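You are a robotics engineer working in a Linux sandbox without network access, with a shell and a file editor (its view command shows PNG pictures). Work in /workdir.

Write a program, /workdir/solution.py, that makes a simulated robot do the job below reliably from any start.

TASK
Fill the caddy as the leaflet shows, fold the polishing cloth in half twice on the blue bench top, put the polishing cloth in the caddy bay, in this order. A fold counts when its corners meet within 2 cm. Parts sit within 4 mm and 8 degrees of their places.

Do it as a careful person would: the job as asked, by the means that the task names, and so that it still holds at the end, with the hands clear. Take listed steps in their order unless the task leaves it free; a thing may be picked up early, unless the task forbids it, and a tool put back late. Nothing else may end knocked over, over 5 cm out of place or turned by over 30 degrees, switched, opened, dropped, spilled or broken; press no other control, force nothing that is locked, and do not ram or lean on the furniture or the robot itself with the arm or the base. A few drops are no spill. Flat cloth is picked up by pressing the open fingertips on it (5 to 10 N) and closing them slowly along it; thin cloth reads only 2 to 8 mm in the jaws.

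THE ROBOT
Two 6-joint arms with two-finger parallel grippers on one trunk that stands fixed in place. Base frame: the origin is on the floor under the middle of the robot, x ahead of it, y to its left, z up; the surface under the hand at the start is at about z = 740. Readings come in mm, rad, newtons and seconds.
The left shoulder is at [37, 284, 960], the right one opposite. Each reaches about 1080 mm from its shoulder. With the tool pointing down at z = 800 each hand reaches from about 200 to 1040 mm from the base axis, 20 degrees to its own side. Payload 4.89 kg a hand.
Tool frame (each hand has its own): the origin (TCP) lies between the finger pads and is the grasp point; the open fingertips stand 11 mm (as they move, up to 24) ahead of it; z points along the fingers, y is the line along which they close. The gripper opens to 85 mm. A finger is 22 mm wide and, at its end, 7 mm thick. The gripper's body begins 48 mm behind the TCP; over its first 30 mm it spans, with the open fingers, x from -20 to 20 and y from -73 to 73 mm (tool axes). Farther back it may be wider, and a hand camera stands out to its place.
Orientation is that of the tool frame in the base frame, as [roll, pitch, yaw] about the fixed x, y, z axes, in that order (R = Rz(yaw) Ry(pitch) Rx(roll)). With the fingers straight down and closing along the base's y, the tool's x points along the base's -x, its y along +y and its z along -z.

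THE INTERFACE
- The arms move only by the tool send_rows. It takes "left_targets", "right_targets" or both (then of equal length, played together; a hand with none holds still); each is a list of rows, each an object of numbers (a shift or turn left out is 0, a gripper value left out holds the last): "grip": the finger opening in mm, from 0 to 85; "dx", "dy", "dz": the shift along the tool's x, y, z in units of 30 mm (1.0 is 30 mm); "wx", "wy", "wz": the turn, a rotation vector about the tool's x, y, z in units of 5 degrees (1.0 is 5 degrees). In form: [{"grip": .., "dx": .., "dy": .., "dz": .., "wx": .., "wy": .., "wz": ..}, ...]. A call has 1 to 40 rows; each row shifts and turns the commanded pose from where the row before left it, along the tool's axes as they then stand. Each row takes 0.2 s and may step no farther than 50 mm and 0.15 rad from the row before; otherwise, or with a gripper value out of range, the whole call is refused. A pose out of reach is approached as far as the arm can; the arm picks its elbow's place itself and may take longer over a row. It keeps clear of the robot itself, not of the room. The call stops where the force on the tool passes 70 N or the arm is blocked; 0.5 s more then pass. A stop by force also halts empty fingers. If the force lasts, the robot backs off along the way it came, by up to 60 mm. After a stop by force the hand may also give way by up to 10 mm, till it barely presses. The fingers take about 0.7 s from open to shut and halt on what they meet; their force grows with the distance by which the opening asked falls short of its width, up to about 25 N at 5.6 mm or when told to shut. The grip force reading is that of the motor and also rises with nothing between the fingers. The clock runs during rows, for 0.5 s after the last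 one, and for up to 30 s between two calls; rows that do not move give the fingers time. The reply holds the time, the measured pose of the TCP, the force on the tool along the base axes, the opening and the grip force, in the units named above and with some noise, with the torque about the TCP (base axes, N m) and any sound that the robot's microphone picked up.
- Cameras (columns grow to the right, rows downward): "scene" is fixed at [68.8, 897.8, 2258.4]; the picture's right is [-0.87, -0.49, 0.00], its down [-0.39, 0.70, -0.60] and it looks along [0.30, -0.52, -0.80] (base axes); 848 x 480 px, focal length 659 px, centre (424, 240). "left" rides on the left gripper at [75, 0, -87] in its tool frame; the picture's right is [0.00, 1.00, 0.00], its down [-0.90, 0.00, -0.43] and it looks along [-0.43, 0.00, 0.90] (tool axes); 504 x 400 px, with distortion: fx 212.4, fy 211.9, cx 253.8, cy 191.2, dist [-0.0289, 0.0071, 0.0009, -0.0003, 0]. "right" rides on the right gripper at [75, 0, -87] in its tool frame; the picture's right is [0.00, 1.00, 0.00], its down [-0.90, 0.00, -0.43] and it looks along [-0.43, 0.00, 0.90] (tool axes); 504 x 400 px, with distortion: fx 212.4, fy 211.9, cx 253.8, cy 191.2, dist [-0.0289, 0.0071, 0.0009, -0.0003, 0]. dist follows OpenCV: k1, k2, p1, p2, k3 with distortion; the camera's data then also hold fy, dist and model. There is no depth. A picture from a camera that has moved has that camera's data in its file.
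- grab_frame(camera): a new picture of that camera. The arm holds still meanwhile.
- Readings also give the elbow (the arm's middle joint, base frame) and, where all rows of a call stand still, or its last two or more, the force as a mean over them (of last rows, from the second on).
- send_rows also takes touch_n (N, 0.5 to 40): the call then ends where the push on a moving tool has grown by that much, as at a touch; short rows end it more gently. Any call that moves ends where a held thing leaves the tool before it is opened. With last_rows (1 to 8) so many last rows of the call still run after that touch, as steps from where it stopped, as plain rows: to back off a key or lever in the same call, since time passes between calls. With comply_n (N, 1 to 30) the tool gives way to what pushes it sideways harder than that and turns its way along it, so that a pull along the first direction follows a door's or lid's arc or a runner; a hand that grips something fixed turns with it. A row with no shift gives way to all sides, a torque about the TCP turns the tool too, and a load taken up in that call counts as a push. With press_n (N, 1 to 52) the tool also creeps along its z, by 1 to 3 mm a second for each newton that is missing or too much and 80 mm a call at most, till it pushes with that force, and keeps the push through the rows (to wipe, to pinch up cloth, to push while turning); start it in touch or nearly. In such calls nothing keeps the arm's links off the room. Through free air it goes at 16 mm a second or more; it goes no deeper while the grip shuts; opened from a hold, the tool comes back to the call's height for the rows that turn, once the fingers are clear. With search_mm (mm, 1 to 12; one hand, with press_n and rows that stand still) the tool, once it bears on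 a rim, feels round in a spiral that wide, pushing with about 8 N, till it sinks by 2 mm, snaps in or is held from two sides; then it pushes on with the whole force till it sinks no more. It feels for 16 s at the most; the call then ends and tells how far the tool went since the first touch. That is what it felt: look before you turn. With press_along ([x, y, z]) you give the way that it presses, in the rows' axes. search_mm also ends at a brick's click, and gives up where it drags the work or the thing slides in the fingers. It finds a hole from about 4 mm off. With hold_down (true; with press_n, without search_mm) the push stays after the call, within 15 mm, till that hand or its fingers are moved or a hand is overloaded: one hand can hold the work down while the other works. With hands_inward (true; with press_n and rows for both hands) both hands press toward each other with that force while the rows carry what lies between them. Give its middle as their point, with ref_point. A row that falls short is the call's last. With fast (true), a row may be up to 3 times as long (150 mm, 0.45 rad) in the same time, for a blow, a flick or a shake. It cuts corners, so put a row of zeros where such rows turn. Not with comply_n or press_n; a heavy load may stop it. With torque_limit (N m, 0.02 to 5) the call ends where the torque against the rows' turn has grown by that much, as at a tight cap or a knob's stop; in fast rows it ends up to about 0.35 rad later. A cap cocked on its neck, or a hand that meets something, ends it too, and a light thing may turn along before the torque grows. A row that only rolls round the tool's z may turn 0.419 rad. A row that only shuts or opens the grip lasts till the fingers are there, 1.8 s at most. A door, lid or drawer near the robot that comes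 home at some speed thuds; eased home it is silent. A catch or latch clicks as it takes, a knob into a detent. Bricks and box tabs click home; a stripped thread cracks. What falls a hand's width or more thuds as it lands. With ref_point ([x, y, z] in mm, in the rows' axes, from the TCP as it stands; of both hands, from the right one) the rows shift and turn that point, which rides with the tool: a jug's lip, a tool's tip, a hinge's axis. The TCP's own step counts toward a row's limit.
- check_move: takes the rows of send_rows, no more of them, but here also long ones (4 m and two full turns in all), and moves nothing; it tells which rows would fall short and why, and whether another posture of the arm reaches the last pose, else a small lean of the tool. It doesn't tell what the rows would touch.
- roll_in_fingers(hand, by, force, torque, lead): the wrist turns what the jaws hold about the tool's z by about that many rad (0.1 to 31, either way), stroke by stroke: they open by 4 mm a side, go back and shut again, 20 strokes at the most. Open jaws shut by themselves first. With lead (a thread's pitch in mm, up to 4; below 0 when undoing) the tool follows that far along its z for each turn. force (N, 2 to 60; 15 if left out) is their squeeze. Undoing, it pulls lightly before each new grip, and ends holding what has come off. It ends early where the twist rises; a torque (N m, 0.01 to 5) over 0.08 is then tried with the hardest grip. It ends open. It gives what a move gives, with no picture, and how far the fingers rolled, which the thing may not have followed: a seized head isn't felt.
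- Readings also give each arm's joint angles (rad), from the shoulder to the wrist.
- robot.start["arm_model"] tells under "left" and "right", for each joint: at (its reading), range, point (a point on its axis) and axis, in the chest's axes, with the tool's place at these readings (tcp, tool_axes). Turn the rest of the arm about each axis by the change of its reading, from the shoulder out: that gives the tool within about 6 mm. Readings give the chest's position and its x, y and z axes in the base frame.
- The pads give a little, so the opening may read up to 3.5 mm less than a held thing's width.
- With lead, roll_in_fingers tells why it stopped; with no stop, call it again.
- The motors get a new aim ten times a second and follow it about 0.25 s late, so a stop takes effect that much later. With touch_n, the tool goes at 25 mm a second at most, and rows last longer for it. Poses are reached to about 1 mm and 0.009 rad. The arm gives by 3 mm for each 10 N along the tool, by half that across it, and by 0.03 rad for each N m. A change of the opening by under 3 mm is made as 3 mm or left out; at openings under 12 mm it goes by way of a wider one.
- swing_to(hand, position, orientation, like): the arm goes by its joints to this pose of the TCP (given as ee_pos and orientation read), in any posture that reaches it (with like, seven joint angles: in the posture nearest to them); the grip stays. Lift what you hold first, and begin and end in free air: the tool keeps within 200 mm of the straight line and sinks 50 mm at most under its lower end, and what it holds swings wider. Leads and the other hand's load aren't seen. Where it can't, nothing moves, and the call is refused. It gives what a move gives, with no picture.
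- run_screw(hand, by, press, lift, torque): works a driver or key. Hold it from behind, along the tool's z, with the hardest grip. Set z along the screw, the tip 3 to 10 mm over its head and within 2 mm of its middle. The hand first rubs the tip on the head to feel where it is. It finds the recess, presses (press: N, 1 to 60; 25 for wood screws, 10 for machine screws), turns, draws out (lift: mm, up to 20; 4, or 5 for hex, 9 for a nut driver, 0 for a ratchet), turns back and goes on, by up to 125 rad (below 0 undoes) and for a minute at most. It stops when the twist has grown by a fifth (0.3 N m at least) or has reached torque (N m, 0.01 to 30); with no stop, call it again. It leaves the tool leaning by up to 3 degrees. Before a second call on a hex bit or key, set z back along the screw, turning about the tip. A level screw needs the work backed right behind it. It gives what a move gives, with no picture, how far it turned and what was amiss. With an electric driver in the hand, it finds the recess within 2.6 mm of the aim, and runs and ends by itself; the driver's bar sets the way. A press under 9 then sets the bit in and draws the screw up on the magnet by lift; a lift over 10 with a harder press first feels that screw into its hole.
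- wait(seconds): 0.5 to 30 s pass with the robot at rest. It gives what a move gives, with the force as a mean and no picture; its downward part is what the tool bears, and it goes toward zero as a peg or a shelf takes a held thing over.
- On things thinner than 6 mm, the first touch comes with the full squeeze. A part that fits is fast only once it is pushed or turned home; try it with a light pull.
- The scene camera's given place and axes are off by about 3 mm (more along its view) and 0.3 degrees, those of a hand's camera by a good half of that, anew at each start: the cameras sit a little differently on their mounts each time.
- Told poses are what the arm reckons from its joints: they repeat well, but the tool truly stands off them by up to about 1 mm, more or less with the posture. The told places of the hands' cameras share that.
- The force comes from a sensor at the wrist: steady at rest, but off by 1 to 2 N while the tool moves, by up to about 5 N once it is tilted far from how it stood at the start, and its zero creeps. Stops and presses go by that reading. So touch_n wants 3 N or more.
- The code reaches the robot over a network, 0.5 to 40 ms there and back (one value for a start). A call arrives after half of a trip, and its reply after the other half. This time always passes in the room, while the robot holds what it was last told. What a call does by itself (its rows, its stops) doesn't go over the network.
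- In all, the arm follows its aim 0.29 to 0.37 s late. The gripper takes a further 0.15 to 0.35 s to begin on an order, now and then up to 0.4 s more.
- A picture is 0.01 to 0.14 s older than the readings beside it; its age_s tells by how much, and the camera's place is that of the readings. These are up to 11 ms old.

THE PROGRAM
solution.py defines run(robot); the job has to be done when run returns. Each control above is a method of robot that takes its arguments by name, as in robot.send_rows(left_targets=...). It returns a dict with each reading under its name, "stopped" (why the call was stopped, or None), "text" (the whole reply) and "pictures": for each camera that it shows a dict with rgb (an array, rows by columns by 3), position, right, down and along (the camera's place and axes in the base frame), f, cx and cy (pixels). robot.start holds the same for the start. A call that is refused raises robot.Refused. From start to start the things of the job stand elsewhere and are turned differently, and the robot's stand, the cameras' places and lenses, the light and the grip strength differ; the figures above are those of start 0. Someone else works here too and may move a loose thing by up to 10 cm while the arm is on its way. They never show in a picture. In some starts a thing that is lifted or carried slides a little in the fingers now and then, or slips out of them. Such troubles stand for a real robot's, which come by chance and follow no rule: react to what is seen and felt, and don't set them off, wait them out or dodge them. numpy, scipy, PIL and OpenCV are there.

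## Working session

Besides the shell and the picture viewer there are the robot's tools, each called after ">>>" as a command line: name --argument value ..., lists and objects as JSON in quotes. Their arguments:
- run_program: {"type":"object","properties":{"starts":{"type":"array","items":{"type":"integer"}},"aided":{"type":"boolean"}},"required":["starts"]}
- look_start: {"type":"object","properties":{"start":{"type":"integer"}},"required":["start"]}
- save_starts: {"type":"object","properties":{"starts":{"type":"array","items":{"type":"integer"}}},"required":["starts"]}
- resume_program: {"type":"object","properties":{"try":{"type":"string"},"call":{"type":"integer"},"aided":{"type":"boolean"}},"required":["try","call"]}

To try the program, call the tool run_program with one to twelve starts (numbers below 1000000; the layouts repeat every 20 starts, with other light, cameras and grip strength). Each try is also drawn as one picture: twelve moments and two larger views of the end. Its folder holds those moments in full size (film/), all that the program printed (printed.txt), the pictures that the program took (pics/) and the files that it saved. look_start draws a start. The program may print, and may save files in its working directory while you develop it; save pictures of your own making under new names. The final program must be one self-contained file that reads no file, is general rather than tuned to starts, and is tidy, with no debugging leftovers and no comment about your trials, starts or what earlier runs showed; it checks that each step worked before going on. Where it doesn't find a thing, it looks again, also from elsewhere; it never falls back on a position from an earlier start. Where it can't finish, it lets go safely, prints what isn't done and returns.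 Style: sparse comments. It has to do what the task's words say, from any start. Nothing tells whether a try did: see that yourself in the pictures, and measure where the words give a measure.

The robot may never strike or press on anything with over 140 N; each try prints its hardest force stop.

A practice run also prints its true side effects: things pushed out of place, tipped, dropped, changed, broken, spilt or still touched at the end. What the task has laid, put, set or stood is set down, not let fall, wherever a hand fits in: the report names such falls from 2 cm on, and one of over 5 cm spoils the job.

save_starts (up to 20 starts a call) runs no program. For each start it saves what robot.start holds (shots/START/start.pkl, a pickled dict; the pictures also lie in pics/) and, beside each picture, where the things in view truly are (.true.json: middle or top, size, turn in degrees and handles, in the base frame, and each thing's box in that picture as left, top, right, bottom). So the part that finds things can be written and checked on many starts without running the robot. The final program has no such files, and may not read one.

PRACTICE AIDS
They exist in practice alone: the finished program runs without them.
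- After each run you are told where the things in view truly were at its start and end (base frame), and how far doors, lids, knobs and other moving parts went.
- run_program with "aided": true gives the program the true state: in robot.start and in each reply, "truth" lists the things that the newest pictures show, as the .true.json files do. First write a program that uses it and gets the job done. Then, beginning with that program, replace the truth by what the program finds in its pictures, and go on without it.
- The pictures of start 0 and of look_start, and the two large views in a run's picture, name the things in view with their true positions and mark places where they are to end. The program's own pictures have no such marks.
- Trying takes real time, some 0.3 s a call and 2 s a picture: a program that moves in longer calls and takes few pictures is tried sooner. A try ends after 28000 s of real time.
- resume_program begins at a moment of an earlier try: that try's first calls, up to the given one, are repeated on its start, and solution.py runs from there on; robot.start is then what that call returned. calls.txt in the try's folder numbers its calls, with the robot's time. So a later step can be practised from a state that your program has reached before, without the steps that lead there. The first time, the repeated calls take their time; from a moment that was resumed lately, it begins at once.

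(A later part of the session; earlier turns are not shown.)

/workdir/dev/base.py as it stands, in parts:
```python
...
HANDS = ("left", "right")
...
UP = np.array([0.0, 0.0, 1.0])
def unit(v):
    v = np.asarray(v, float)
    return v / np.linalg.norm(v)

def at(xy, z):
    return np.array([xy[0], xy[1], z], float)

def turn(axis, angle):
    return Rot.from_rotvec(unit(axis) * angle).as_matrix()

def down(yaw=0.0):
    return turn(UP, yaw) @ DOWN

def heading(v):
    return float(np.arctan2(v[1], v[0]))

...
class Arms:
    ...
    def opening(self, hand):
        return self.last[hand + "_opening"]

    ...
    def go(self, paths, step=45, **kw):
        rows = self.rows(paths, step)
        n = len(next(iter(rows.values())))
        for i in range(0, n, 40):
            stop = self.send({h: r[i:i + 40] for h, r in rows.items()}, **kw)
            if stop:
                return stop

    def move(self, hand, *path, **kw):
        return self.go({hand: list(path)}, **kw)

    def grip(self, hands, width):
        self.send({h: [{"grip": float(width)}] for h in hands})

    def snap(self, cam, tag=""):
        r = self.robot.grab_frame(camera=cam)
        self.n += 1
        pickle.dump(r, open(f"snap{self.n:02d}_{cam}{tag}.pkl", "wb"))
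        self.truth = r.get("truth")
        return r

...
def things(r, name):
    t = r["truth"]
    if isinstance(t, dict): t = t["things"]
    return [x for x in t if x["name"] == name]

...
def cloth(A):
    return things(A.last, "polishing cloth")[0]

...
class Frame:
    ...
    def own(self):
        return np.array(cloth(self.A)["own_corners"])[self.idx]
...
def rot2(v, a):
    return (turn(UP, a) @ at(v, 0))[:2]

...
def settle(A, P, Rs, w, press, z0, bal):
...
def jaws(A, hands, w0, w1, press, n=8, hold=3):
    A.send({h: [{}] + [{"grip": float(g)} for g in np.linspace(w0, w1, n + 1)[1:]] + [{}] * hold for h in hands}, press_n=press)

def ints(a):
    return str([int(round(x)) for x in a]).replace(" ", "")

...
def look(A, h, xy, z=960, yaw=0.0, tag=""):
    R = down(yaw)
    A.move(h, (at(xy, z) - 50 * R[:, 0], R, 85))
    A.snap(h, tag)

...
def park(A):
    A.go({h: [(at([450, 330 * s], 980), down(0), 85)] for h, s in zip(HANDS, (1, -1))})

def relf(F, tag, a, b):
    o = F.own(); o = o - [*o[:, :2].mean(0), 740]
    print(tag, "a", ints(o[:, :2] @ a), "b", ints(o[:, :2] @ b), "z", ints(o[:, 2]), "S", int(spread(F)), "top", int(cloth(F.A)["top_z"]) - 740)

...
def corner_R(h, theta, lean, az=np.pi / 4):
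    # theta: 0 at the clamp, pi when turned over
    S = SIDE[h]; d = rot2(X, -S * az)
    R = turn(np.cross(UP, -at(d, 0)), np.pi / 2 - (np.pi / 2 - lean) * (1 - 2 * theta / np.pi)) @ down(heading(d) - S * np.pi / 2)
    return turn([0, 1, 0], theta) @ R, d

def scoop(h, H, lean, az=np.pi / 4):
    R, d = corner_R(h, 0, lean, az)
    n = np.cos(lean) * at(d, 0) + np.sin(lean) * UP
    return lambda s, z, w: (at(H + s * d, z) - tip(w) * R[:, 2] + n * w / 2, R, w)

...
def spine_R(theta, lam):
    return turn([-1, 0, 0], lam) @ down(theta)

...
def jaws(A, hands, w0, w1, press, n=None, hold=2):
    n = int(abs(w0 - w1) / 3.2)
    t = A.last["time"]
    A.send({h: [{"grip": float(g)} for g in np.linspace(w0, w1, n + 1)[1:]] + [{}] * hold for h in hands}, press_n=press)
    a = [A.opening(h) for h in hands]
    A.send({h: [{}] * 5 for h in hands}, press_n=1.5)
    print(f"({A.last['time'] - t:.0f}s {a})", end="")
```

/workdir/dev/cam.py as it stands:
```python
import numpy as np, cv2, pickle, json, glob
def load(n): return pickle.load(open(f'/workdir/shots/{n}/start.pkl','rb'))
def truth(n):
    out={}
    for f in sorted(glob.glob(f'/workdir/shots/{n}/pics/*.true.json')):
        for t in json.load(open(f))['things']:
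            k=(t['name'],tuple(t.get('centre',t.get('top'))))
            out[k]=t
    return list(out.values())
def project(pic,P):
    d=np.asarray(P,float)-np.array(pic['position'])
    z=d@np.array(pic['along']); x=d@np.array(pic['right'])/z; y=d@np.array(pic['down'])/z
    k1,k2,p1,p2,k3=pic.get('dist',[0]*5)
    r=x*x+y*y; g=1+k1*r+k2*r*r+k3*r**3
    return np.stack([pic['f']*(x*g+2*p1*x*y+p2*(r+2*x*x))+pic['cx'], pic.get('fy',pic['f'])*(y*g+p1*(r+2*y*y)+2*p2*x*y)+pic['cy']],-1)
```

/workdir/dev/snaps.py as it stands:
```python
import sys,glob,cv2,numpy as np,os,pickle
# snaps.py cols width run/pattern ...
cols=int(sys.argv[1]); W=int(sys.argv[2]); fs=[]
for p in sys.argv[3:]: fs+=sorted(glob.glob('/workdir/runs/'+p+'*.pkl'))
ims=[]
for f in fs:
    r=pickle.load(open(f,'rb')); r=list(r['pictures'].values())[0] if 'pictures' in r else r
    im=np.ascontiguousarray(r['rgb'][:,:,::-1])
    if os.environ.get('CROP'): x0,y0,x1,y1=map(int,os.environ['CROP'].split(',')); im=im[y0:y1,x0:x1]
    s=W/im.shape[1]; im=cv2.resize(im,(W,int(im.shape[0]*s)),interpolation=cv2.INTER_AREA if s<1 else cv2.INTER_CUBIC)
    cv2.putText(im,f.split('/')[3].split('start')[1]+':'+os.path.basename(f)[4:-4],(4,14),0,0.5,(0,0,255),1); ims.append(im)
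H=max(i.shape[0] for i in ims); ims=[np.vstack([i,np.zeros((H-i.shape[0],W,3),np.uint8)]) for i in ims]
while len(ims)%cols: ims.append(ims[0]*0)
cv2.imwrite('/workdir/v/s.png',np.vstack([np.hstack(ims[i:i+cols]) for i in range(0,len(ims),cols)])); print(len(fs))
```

```bash
cd /workdir
cat > dev/t3.py <<'E'
import sys; sys.path.insert(0,'dev')
from cam import *
ims=[]
for n,xe in ((6,280),(8,330),(11,330),(2,480)):
    print([t for t in truth(n) if 'bench' in t['name']][0])
    c=pickle.load(open(f'runs/023_start{n}/snap01_rightedge.pkl','rb'))['pictures']['right']
    im=cv2.resize(np.ascontiguousarray(c['rgb'][:,:,::-1]),None,fx=1.8,fy=1.8,interpolation=cv2.INTER_CUBIC)
    im=(255*(im/255)**.7).astype(np.uint8)
    for y in range(-150,300,15):
        p=project(c,[xe,y,740])*1.8; cv2.circle(im,tuple(p.astype(int)),2,(0,0,255),-1)
    ims.append(im)
cv2.imwrite('v/s.png',np.vstack([np.hstack(ims[:2]),np.hstack(ims[2:])]))
E
python3 dev/t3.py
```

```text
{'name': 'blue bench top', 'top': [620.0, 0.0, 740.0], 'size': [1280.0, 680.0], 'yaw': 90.0}
{'name': 'blue bench top', 'top': [670.0, 0.0, 740.0], 'size': [1280.0, 680.0], 'yaw': 90.0}
{'name': 'blue bench top', 'top': [670.0, -50.0, 740.0], 'size': [1280.0, 680.0], 'yaw': 90.0}
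{'name': 'blue bench top', 'top': [820.0, 50.0, 740.0], 'size': [1280.0, 680.0], 'yaw': 90.0}
```

View /workdir/v/s.png

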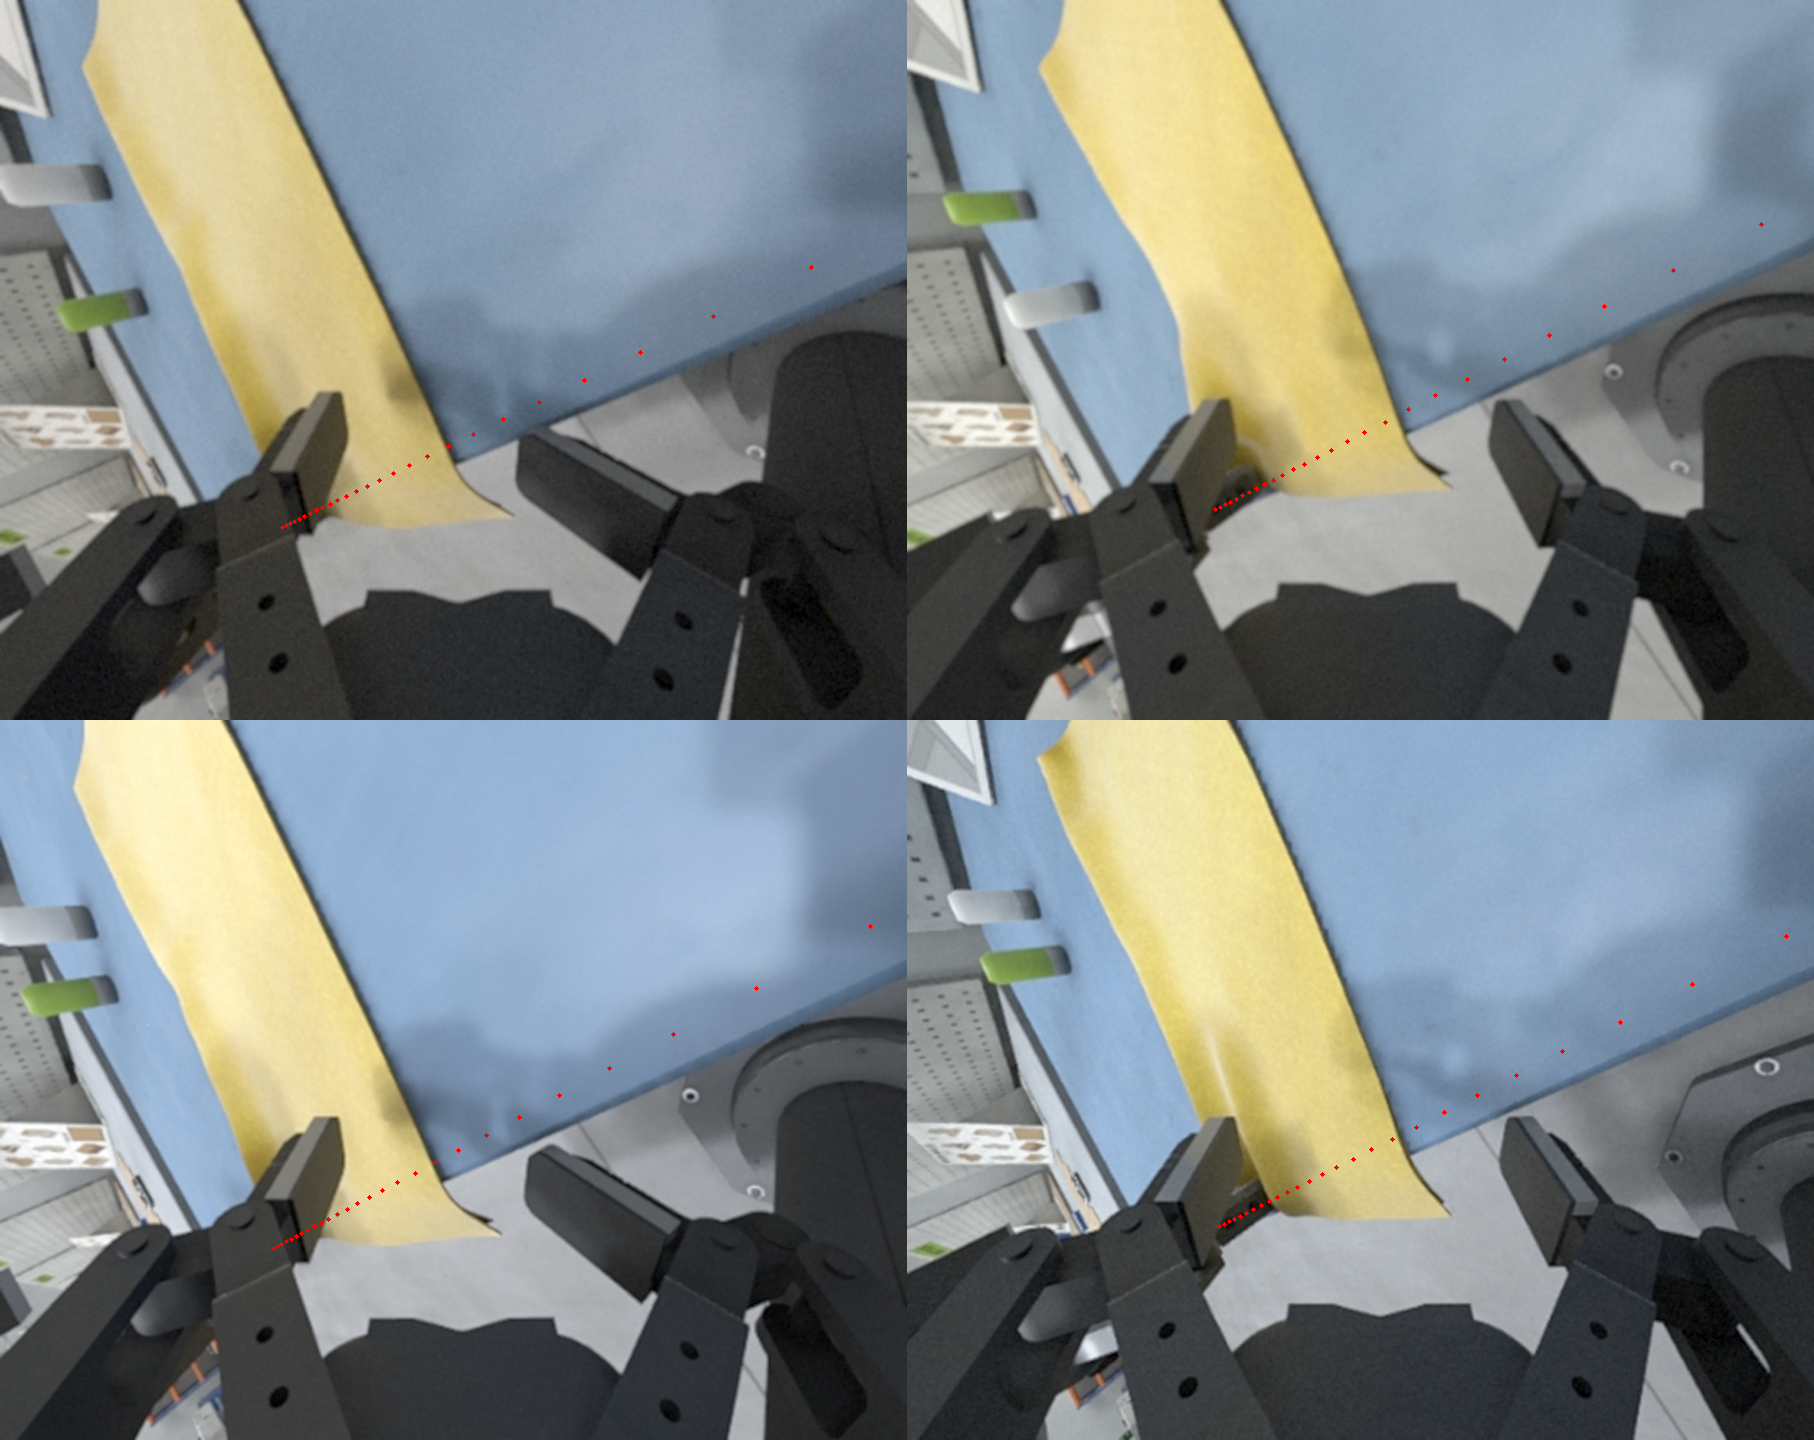

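```bash
cd /workdir
cat >> dev/base.py <<'E'

def foldT(A, F, corner, phi, w=44, inset=20, lean=0.25, press=6):
    u, v = F.u, F.v
    NL, NR, FL, FR = F.c
    yaw = heading(u); a, b = rot2(X, phi), rot2(Y, phi)
    R = down(yaw - np.pi / 2)
    P = {"left": (NL + FL) / 2 - inset * v, "right": (NR + FR) / 2 + inset * v}
    A.go({h: [(at(P[h], 860), R, w)] for h in P})
    settle(A, P, {h: R for h in P}, w, press, 740, 0)
    jaws(A, HANDS, w, 0, press)
    da = np.pi / 2 + phi - yaw; to = corner + 159 * a + (134 - 175) * b
    A.go({h: [(at(P[h], 800), R)] + [(at(F.m + k * (to - F.m) + rot2(P[h] - F.m, k * da), 925), turn(UP, k * da) @ R) for k in np.linspace(0, 1, 10)] for h in HANDS}, step=18)
    R = down(phi)
    T = {h: to + rot2(P[h] - F.m, da) for h in HANDS}
    def pose(h, s, z, k):
        Q = turn(-at(a, 0), k * lean * (h == "right")) @ R
        return at(T[h] + s * b, 747 + z) - 24 * Q[:, 2], Q
    A.go({h: [pose(h, *p) for p in [(0, 135, 0), (60, 115, .3), (130, 60, .7), (175, 0, 1)]] for h in HANDS}, step=15)
    A.grip(["right"], 16)
    A.move("right", pose("right", 183, 6, 1), pose("right", 215, 8, 0), pose("right", 190, 110, 0), step=12)
    F.idx = [F.idx[i] for i in (0, 2, 1, 3)]
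    relf(F, "fold1", a, b)
    print("hem", [ints(p - at(corner, 740)) for p in F.own()[:2]], end=" ")

def clamp3(A, corner, xe, lean, az, tag=""):
    d = rot2(X, az)
    rise = corner + d * (xe - 11 * np.sin(az) - 3.5 - corner[0]) / d[0]
    reach = np.linalg.norm(rise - corner); depth = min(reach / np.sin(lean), reach + 16)
    f = scoop("right", corner, lean, az)
    top = f(-14, 728, 85); R = top[1]
    low = 728 - (reach + 14) / np.tan(lean)
    A.move("right", (top[0] + [20, -70, 150], R, 85), f(-14, 775, 85), step=30)
    A.move("right", top, f(reach, low, 85), step=10)
    A.snap("right", "edge")
    A.move("right", f(reach, 730, 85), f(reach + 2, 749, 85), step=10)
    for w, k in ((60, .4), (35, .7), (18, .9), (0, 1)):
        A.move("right", *[f(reach + k * (depth - reach), 749, w)] * 2, step=20)
    A.snap("right", "clamped")
    print("depth", int(reach), int(depth), A.opening("right"), end=" ")
    return corner + depth * d

def injaw(A, F, h, n):
    p, R = A.pose(h)
    return [ints(R.T @ (c - p) - [0, 0, 24]) for c in F.own()[:n]]

def foldQ(A, F, xe, lean=0.65, az=0.87, over=0, lam=1.0):
    o = F.own()[:, :2]; near, far = o[:2].mean(0), o[2:].mean(0)
    a = unit(far - near); b = rot2(a, np.pi / 2); phi = heading(a); Z = turn(UP, phi)
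    H = {"right": clamp3(A, near, xe, lean, az), "left": A.pose("left")[0][:2]}
    print(injaw(A, F, "right", 2), "far", ints(F.own()[2:, :2].mean(0) - far), end=" ")
    near = far - 319 * a
    G = {h: H[h] + (319 - 2 * (H[h] - near) @ a + over) * a for h in HANDS}
    def pose(h, t):
        th = np.pi * np.interp(t, [0, .25, .75, 1], [0, .4, .6, 1])
        L = np.linalg.norm(G[h] - H[h]) / 2
        R = Z @ (corner_R(h, th, lean, az - phi)[0] if h == "right" else spine_R(th * 0.96, np.interp(t, [0, .3, .7, 1], [0, lam, lam, .6])))
        z = L * np.interp(t, [0, .125, .25, .5, .75, .875, 1], [0, .3, .55, .95, .62, .36, 0])
        return at(H[h] + t * (G[h] - H[h]), 749 + 3 * t + z) - 24 * R[:, 2], R
    A.go({h: [pose(h, t) for t in np.linspace(0, .625, 6)[1:]] for h in HANDS}, step=15)
    A.snap("left", "top"); A.snap("right", "top"); m = F.own()[2:, :2].mean(0) - far; print(ints(m), end=" ")
    G = {h: G[h] + m for h in HANDS}
    A.go({h: [pose(h, t) for t in (.75, .875, 1)] for h in HANDS}, step=12)
    A.snap("left", "laid"); A.snap("right", "laid"); print(ints(F.own()[2:, :2].mean(0) - far), injaw(A, F, "right", 2))
    A.grip(HANDS, 16)
    E = {h: pose(h, 1) for h in HANDS}
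    A.go({h: [(E[h][0] - 30 * E[h][1][:, 2] * [2, 2, .3], E[h][1]), (E[h][0] - 110 * E[h][1][:, 2] * [.6, .6, 1], E[h][1])] for h in HANDS}, step=12)
    print(cloth(A)["lies_open"], end=" "); relf(F, "fold2", a, b)
    A.go({"left": [(at([500, 380], 980), down(1.5), 85), (at([450, 380], 980), down(0), 85)], "right": [(at([450, -200], 980), down(0), 85)]})
    look(A, "right", F.own()[:, :2].mean(0) - 130 * a + 80 * b, 880, 0, "stack")
E
cat > dev/exp23.py <<'E'
def run(robot):
    A = Arms(robot); F = Frame(A)
    xe = things(A.last, "blue bench top")[0]["top"][0] - 350
    park(A)
    foldT(A, F, np.array([xe - 25, 30]), -0.15)
    foldQ(A, F, xe)
E
cat dev/base.py dev/exp23.py > solution.py
```

```text
(no output)
```

>>> run_program --starts '[6,8,11,15,17,0]' --aided true

```text
start 6: the program ran to its end; ended at 84 s after 32 calls; force stops 0; side effects: none; picture: runs/026_start6/film.png
truly, at the start (base frame, mm): grey caddy middle [447.0, -310.0, 755.0], turned -89.0 degrees; polish bottle middle [712.0, -260.0, 789.0], turned 13.0 degrees; felt dauber middle [549.0, 336.0, 772.0], turned 166.0 degrees; felt dauber middle [614.0, 239.0, 772.0], turned -87.0 degrees; hole gauge middle [621.0, -276.0, 771.0], turned -91.0 degrees; polishing cloth middle [553.0, 57.0, 741.0], its own corners [[442.0, 253.0, 741.0], [360.0, -55.0, 741.0], [664.0, -133.0, 741.0], [746.0, 168.0, 742.0]], 99% lying open; blue bench top top [620.0, 0.0, 740.0], turned 90.0 degrees; caddy bay top [414.0, -311.0, 744.0], turned 91.0 degrees; leaflet middle [851.0, 86.0, 873.0], turned -89.0 degrees
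truly, at the end (base frame, mm): grey caddy middle [447.0, -310.0, 755.0], turned -89.0 degrees; polish bottle middle [712.0, -260.0, 789.0], turned 13.0 degrees; felt dauber middle [549.0, 336.0, 772.0], turned 166.0 degrees; felt dauber middle [614.0, 239.0, 772.0], turned -87.0 degrees; hole gauge middle [621.0, -276.0, 771.0], turned -91.0 degrees; polishing cloth middle [495.0, 65.0, 744.0], its own corners [[544.0, -21.0, 747.0], [558.0, -31.0, 743.0], [560.0, -26.0, 741.0], [545.0, -8.0, 749.0]], 27% lying open; blue bench top top [620.0, 0.0, 740.0], turned 90.0 degrees; caddy bay top [414.0, -311.0, 744.0], turned 91.0 degrees; leaflet middle [851.0, 86.0, 873.0], turned -89.0 degrees
(19s [2.4, 2.4])fold1 a [-159,-158,158,158] b [-2,4,-5,2] z [-8,-10,3,1] S 317 top 22
hem ['[-2,-7,-8]', '[0,-1,-10]']    SHORT: right hand out of reach, approached as far as the arm can: row 10 (row 10: the arm would meet the robot's body; short by 5.0 mm and 0.0 rad)
depth 21 36 2.8 ['[1,0,-22]', '[-1,1,-12]'] far [0,0] [-3,-4] [2,-4] ['[3,-1,-22]', '[-3,1,-12]']
0.27 fold2 a [-8,-9,8,9] b [-1,12,-8,-3] z [7,9,3,1] S 27 top 21

start 8: the program ran to its end; ended at 77 s after 32 calls; force stops 0; side effects: none; picture: runs/026_start8/film.png
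truly, at the start (base frame, mm): grey caddy middle [576.0, -442.0, 755.0], turned -69.0 degrees; polish bottle middle [716.0, -252.0, 789.0], turned 86.0 degrees; felt dauber middle [700.0, 315.0, 772.0], turned -60.0 degrees; felt dauber middle [559.0, 281.0, 772.0], turned 124.0 degrees; hole gauge middle [565.0, -236.0, 771.0], turned -13.0 degrees; polishing cloth middle [545.0, 56.0, 741.0], its own corners [[452.0, 261.0, 741.0], [343.0, -38.0, 741.0], [638.0, -144.0, 741.0], [748.0, 149.0, 742.0]], 99% lying open; blue bench top top [670.0, 0.0, 740.0], turned 90.0 degrees; caddy bay top [545.0, -454.0, 744.0], turned 111.0 degrees; leaflet middle [898.0, 59.0, 873.0], turned -88.0 degrees
truly, at the end (base frame, mm): grey caddy middle [576.0, -442.0, 755.0], turned -69.0 degrees; polish bottle middle [716.0, -252.0, 789.0], turned 86.0 degrees; felt dauber middle [700.0, 315.0, 772.0], turned -60.0 degrees; felt dauber middle [559.0, 281.0, 772.0], turned 124.0 degrees; hole gauge middle [565.0, -236.0, 771.0], turned -13.0 degrees; polishing cloth middle [545.0, 63.0, 744.0], its own corners [[596.0, -28.0, 744.0], [606.0, -31.0, 743.0], [606.0, -27.0, 741.0], [593.0, -17.0, 749.0]], 27% lying open; blue bench top top [670.0, 0.0, 740.0], turned 90.0 degrees; leaflet middle [898.0, 59.0, 873.0], turned -88.0 degrees
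(13s [2.4, 2.4])fold1 a [-159,-158,159,158] b [-1,5,-4,0] z [-7,-10,3,1] S 318 top 23
hem ['[-2,-7,-7]', '[0,-1,-10]']    SHORT: right hand out of reach, approached as far as the arm can: row 10 (row 10: the arm would meet the robot's body; short by 6.0 mm and 0.0 rad)
depth 21 36 2.4 ['[4,-1,-33]', '[1,1,-22]'] far [0,-1] [-5,-5] [-2,-4] ['[7,0,-34]', '[-1,1,-20]']
0.27 fold2 a [-4,-9,7,6] b [-3,7,-4,0] z [4,9,3,1] S 20 top 20

start 11: the program ran to its end; ended at 73 s after 32 calls; force stops 0; side effects: none; picture: runs/026_start11/film.png
truly, at the start (base frame, mm): grey caddy middle [559.0, -467.0, 755.0], turned -4.0 degrees; polish bottle middle [749.0, -187.0, 789.0], turned -119.0 degrees; felt dauber middle [635.0, 328.0, 772.0], turned 141.0 degrees; felt dauber middle [672.0, 273.0, 772.0], turned 18.0 degrees; hole gauge middle [571.0, -276.0, 771.0], turned -41.0 degrees; polishing cloth middle [574.0, 20.0, 741.0], its own corners [[467.0, 218.0, 741.0], [379.0, -88.0, 741.0], [681.0, -172.0, 741.0], [769.0, 128.0, 742.0]], 99% lying open; blue bench top top [670.0, -50.0, 740.0], turned 90.0 degrees; caddy bay top [557.0, -500.0, 744.0], turned 176.0 degrees; leaflet middle [909.0, -50.0, 873.0], turned -90.0 degrees
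truly, at the end (base frame, mm): grey caddy middle [559.0, -467.0, 755.0], turned -4.0 degrees; polish bottle middle [749.0, -187.0, 789.0], turned -119.0 degrees; felt dauber middle [635.0, 328.0, 772.0], turned 141.0 degrees; felt dauber middle [672.0, 273.0, 772.0], turned 18.0 degrees; polishing cloth middle [548.0, 61.0, 744.0], its own corners [[597.0, -26.0, 744.0], [612.0, -34.0, 743.0], [612.0, -29.0, 741.0], [596.0, -14.0, 748.0]], 27% lying open; blue bench top top [670.0, -50.0, 740.0], turned 90.0 degrees; caddy bay top [557.0, -500.0, 744.0], turned 176.0 degrees; leaflet middle [909.0, -50.0, 873.0], turned -90.0 degrees
(8s [2.4, 2.4])fold1 a [-159,-158,159,158] b [-1,5,-4,0] z [-5,-8,3,1] S 318 top 22
hem ['[-1,-7,-5]', '[1,-2,-8]']    SHORT: right hand out of reach, approached as far as the arm can: row 11 (row 11: the arm would meet the robot's body; short by 9.0 mm and 0.0 rad)
depth 20 33 3.1 ['[2,0,-23]', '[-1,1,-14]'] far [0,0] [-2,-5] [4,-6] ['[5,0,-23]', '[-2,1,-13]']
0.27 fold2 a [-7,-10,9,8] b [-1,10,-7,-2] z [4,8,3,1] S 26 top 21

start 15: the program ran to its end; ended at 80 s after 32 calls; force stops 0; side effects: none; picture: runs/026_start15/film.png
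truly, at the start (base frame, mm): grey caddy middle [553.0, -351.0, 755.0], turned -168.0 degrees; polish bottle middle [747.0, -467.0, 789.0], turned 37.0 degrees; felt dauber middle [650.0, 376.0, 772.0], turned 98.0 degrees; felt dauber middle [632.0, 256.0, 772.0], turned -25.0 degrees; hole gauge middle [739.0, -238.0, 771.0], turned -180.0 degrees; polishing cloth middle [652.0, 11.0, 741.0], its own corners [[532.0, 201.0, 741.0], [464.0, -109.0, 741.0], [772.0, -174.0, 741.0], [840.0, 131.0, 742.0]], 100% lying open; blue bench top top [720.0, -50.0, 740.0], turned 90.0 degrees; caddy bay top [546.0, -320.0, 744.0], turned 12.0 degrees
truly, at the end (base frame, mm): grey caddy middle [553.0, -351.0, 755.0], turned -168.0 degrees; polish bottle middle [747.0, -467.0, 789.0], turned 37.0 degrees; felt dauber middle [650.0, 376.0, 772.0], turned 98.0 degrees; felt dauber middle [632.0, 256.0, 772.0], turned -25.0 degrees; hole gauge middle [739.0, -238.0, 771.0], turned -180.0 degrees; polishing cloth middle [598.0, 60.0, 744.0], its own corners [[651.0, -32.0, 744.0], [659.0, -34.0, 743.0], [660.0, -29.0, 741.0], [652.0, -19.0, 747.0]], 27% lying open; blue bench top top [720.0, -50.0, 740.0], turned 90.0 degrees; caddy bay top [546.0, -320.0, 744.0], turned 12.0 degrees; leaflet middle [951.0, -53.0, 873.0], turned -91.0 degrees
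(16s [2.3, 2.3])fold1 a [-159,-158,159,158] b [-3,5,-4,2] z [-5,-8,3,1] S 317 top 22
hem ['[-1,-8,-5]', '[1,-1,-8]'] depth 20 33 2.7 ['[3,-1,-33]', '[-2,0,-22]'] far [0,0] [-3,-3] [1,-4] ['[6,-1,-34]', '[-3,0,-21]']
0.27 fold2 a [-4,-5,4,5] b [-4,9,-5,0] z [4,7,3,1] S 17 top 21

start 17: the program ran to its end; ended at 82 s after 32 calls; force stops 0; side effects: none; picture: runs/026_start17/film.png
truly, at the start (base frame, mm): grey caddy middle [449.0, -342.0, 755.0], turned -79.0 degrees; polish bottle middle [678.0, -411.0, 789.0], turned -29.0 degrees; felt dauber middle [630.0, 234.0, 772.0], turned 22.0 degrees; felt dauber middle [702.0, 299.0, 772.0], turned -156.0 degrees; hole gauge middle [697.0, -191.0, 771.0], turned -159.0 degrees; polishing cloth middle [525.0, -1.0, 741.0], its own corners [[403.0, 188.0, 741.0], [338.0, -123.0, 741.0], [646.0, -185.0, 741.0], [712.0, 121.0, 742.0]], 99% lying open; blue bench top top [620.0, -50.0, 740.0], turned 90.0 degrees; caddy bay top [417.0, -348.0, 744.0], turned 101.0 degrees; leaflet middle [844.0, -66.0, 873.0], turned -93.0 degrees
truly, at the end (base frame, mm): grey caddy middle [449.0, -342.0, 755.0], turned -79.0 degrees; felt dauber middle [630.0, 234.0, 772.0], turned 22.0 degrees; felt dauber middle [702.0, 299.0, 772.0], turned -156.0 degrees; hole gauge middle [697.0, -191.0, 771.0], turned -159.0 degrees; polishing cloth middle [494.0, 63.0, 744.0], its own corners [[552.0, -27.0, 744.0], [558.0, -27.0, 743.0], [558.0, -23.0, 741.0], [547.0, -18.0, 748.0]], 27% lying open; blue bench top top [620.0, -50.0, 740.0], turned 90.0 degrees; caddy bay top [417.0, -348.0, 744.0], turned 101.0 degrees; leaflet middle [844.0, -66.0, 873.0], turned -93.0 degrees
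(17s [2.4, 2.4])fold1 a [-159,-157,158,158] b [0,4,-4,1] z [-7,-10,3,1] S 317 top 22
hem ['[-2,-6,-7]', '[0,-2,-10]']    SHORT: right hand out of reach, approached as far as the arm can: row 10 (row 10: the arm would meet the robot's body; short by 5.0 mm and 0.0 rad)
depth 21 36 2.4 ['[2,-1,-35]', '[1,0,-25]'] far [0,0] [-4,-2] [2,-2] ['[4,0,-35]', '[-2,1,-25]']
0.27 fold2 a [-1,-8,5,4] b [-3,5,-3,1] z [4,8,3,1] S 15 top 17

start 0: the program ran to its end; ended at 78 s after 32 calls; force stops 0; side effects: none; picture: runs/026_start0/film.png
truly, at the start (base frame, mm): grey caddy middle [621.0, -315.0, 755.0], turned -143.0 degrees; polish bottle middle [828.0, -213.0, 789.0], turned -179.0 degrees; felt dauber middle [582.0, 395.0, 772.0], turned 178.0 degrees; felt dauber middle [685.0, 239.0, 772.0], turned -124.0 degrees; hole gauge middle [882.0, -277.0, 771.0], turned 75.0 degrees; polishing cloth middle [644.0, 53.0, 741.0], its own corners [[527.0, 245.0, 741.0], [455.0, -65.0, 741.0], [761.0, -134.0, 741.0], [834.0, 170.0, 742.0]], 99% lying open; blue bench top top [770.0, 0.0, 740.0], turned 90.0 degrees; caddy bay top [601.0, -290.0, 744.0], turned 37.0 degrees
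truly, at the end (base frame, mm): grey caddy middle [621.0, -315.0, 755.0], turned -143.0 degrees; polish bottle middle [828.0, -213.0, 789.0], turned -179.0 degrees; felt dauber middle [582.0, 395.0, 772.0], turned 178.0 degrees; felt dauber middle [685.0, 239.0, 772.0], turned -124.0 degrees; hole gauge middle [882.0, -277.0, 771.0], turned 75.0 degrees; polishing cloth middle [646.0, 62.0, 744.0], its own corners [[698.0, -30.0, 744.0], [707.0, -32.0, 743.0], [707.0, -29.0, 741.0], [697.0, -22.0, 747.0]], 27% lying open; blue bench top top [770.0, 0.0, 740.0], turned 90.0 degrees; caddy bay top [601.0, -290.0, 744.0], turned 37.0 degrees; leaflet middle [971.0, 0.0, 873.0], turned -91.0 degrees
(16s [2.4, 2.8])fold1 a [-159,-158,159,158] b [-1,4,-3,0] z [-6,-9,3,1] S 318 top 21
hem ['[-2,-8,-6]', '[0,-4,-9]'] depth 21 36 2.8 ['[3,-1,-32]', '[1,0,-24]'] far [-1,-1] [-4,-4] [0,-4] ['[5,0,-33]', '[-1,1,-24]']
0.27 fold2 a [-4,-6,5,5] b [-2,5,-3,0] z [4,7,3,1] S 14 top 19
```

```bash
cd /workdir
python3 dev/snaps.py 4 480 '026_start0/*' '026_start11/*stack'
```

```text
8
```

View /workdir/v/s.png

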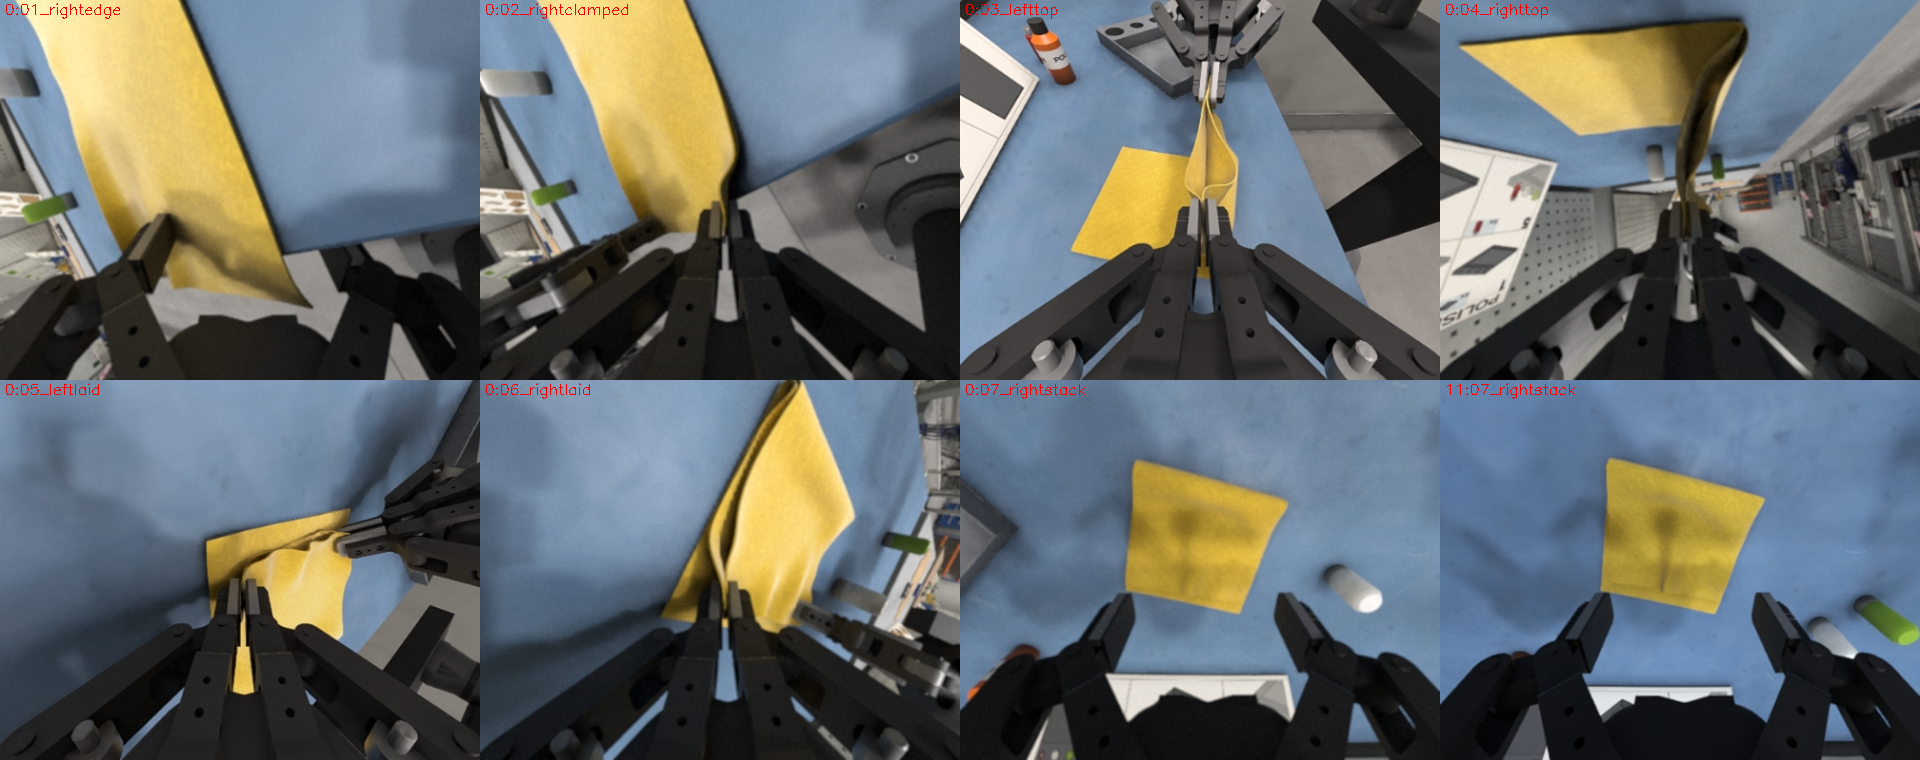

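```bash
cd /workdir
python3 - <<'E'
import cv2,numpy as np
ims=[cv2.imread(f'/workdir/shots/{n}/pics/000_{c}.png') for n in (0,7,12,16) for c in ('left','right')]
cv2.imwrite('/workdir/v/s.png',np.vstack([np.hstack(ims[:4]),np.hstack(ims[4:])]))
E
cat shots/0/pics/000_scene.true.json | head -c 2500
```

```text
{"time_s": 0.0, "things": [{"name": "grey caddy", "centre": [621.0, -315.0, 755.0], "size": [210.0, 270.0, 30.0], "yaw": -143.0, "tilt": 0, "foot_top_z": [740.0, 770.0], "box": [421, 151, 505, 227]}, {"name": "polish bottle", "centre": [828.0, -213.0, 789.0], "size": [40.0, 40.0, 98.0], "yaw": -179.0, "tilt": 0, "foot_top_z": [740.0, 838.0]}, {"name": "felt dauber", "centre": [582.0, 395.0, 772.0], "size": [30.0, 30.0, 64.0], "yaw": 178.0, "tilt": 0, "foot_top_z": [740.0, 804.0], "box": [334, 372, 349, 393]}, {"name": "felt dauber", "centre": [685.0, 239.0, 772.0], "size": [30.0, 30.0, 64.0], "yaw": -124.0, "tilt": 0, "foot_top_z": [740.0, 804.0], "box": [335, 306, 349, 327]}, {"name": "hole gauge", "centre": [882.0, -277.0, 771.0], "size": [20.0, 20.0, 63.0], "yaw": 75.0, "tilt": 0, "foot_top_z": [740.0, 803.0], "box": [378, 155, 385, 165]}, {"name": "polishing cloth", "centre": [644.0, 53.0, 741.0], "corners": [[455.0, -65.0, 741.0], [761.0, -134.0, 741.0], [834.0, 170.0, 742.0], [527.0, 245.0, 741.0]], "top_z": 751.0, "own_corners": [[527.0, 245.0, 741.0], [455.0, -65.0, 741.0], [761.0, -134.0, 741.0], [834.0, 170.0, 742.0]], "lies_open": 0.99, "box": [312, 231, 473, 350]}, {"name": "blue bench top", "top": [770.0, 0.0, 740.0], "size": [1280.0, 680.0], "yaw": 90.0}, {"name": "caddy bay", "top": [601.0, -290.0, 744.0], "size": [200.0, 195.0], "yaw": 37.0}]}
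```

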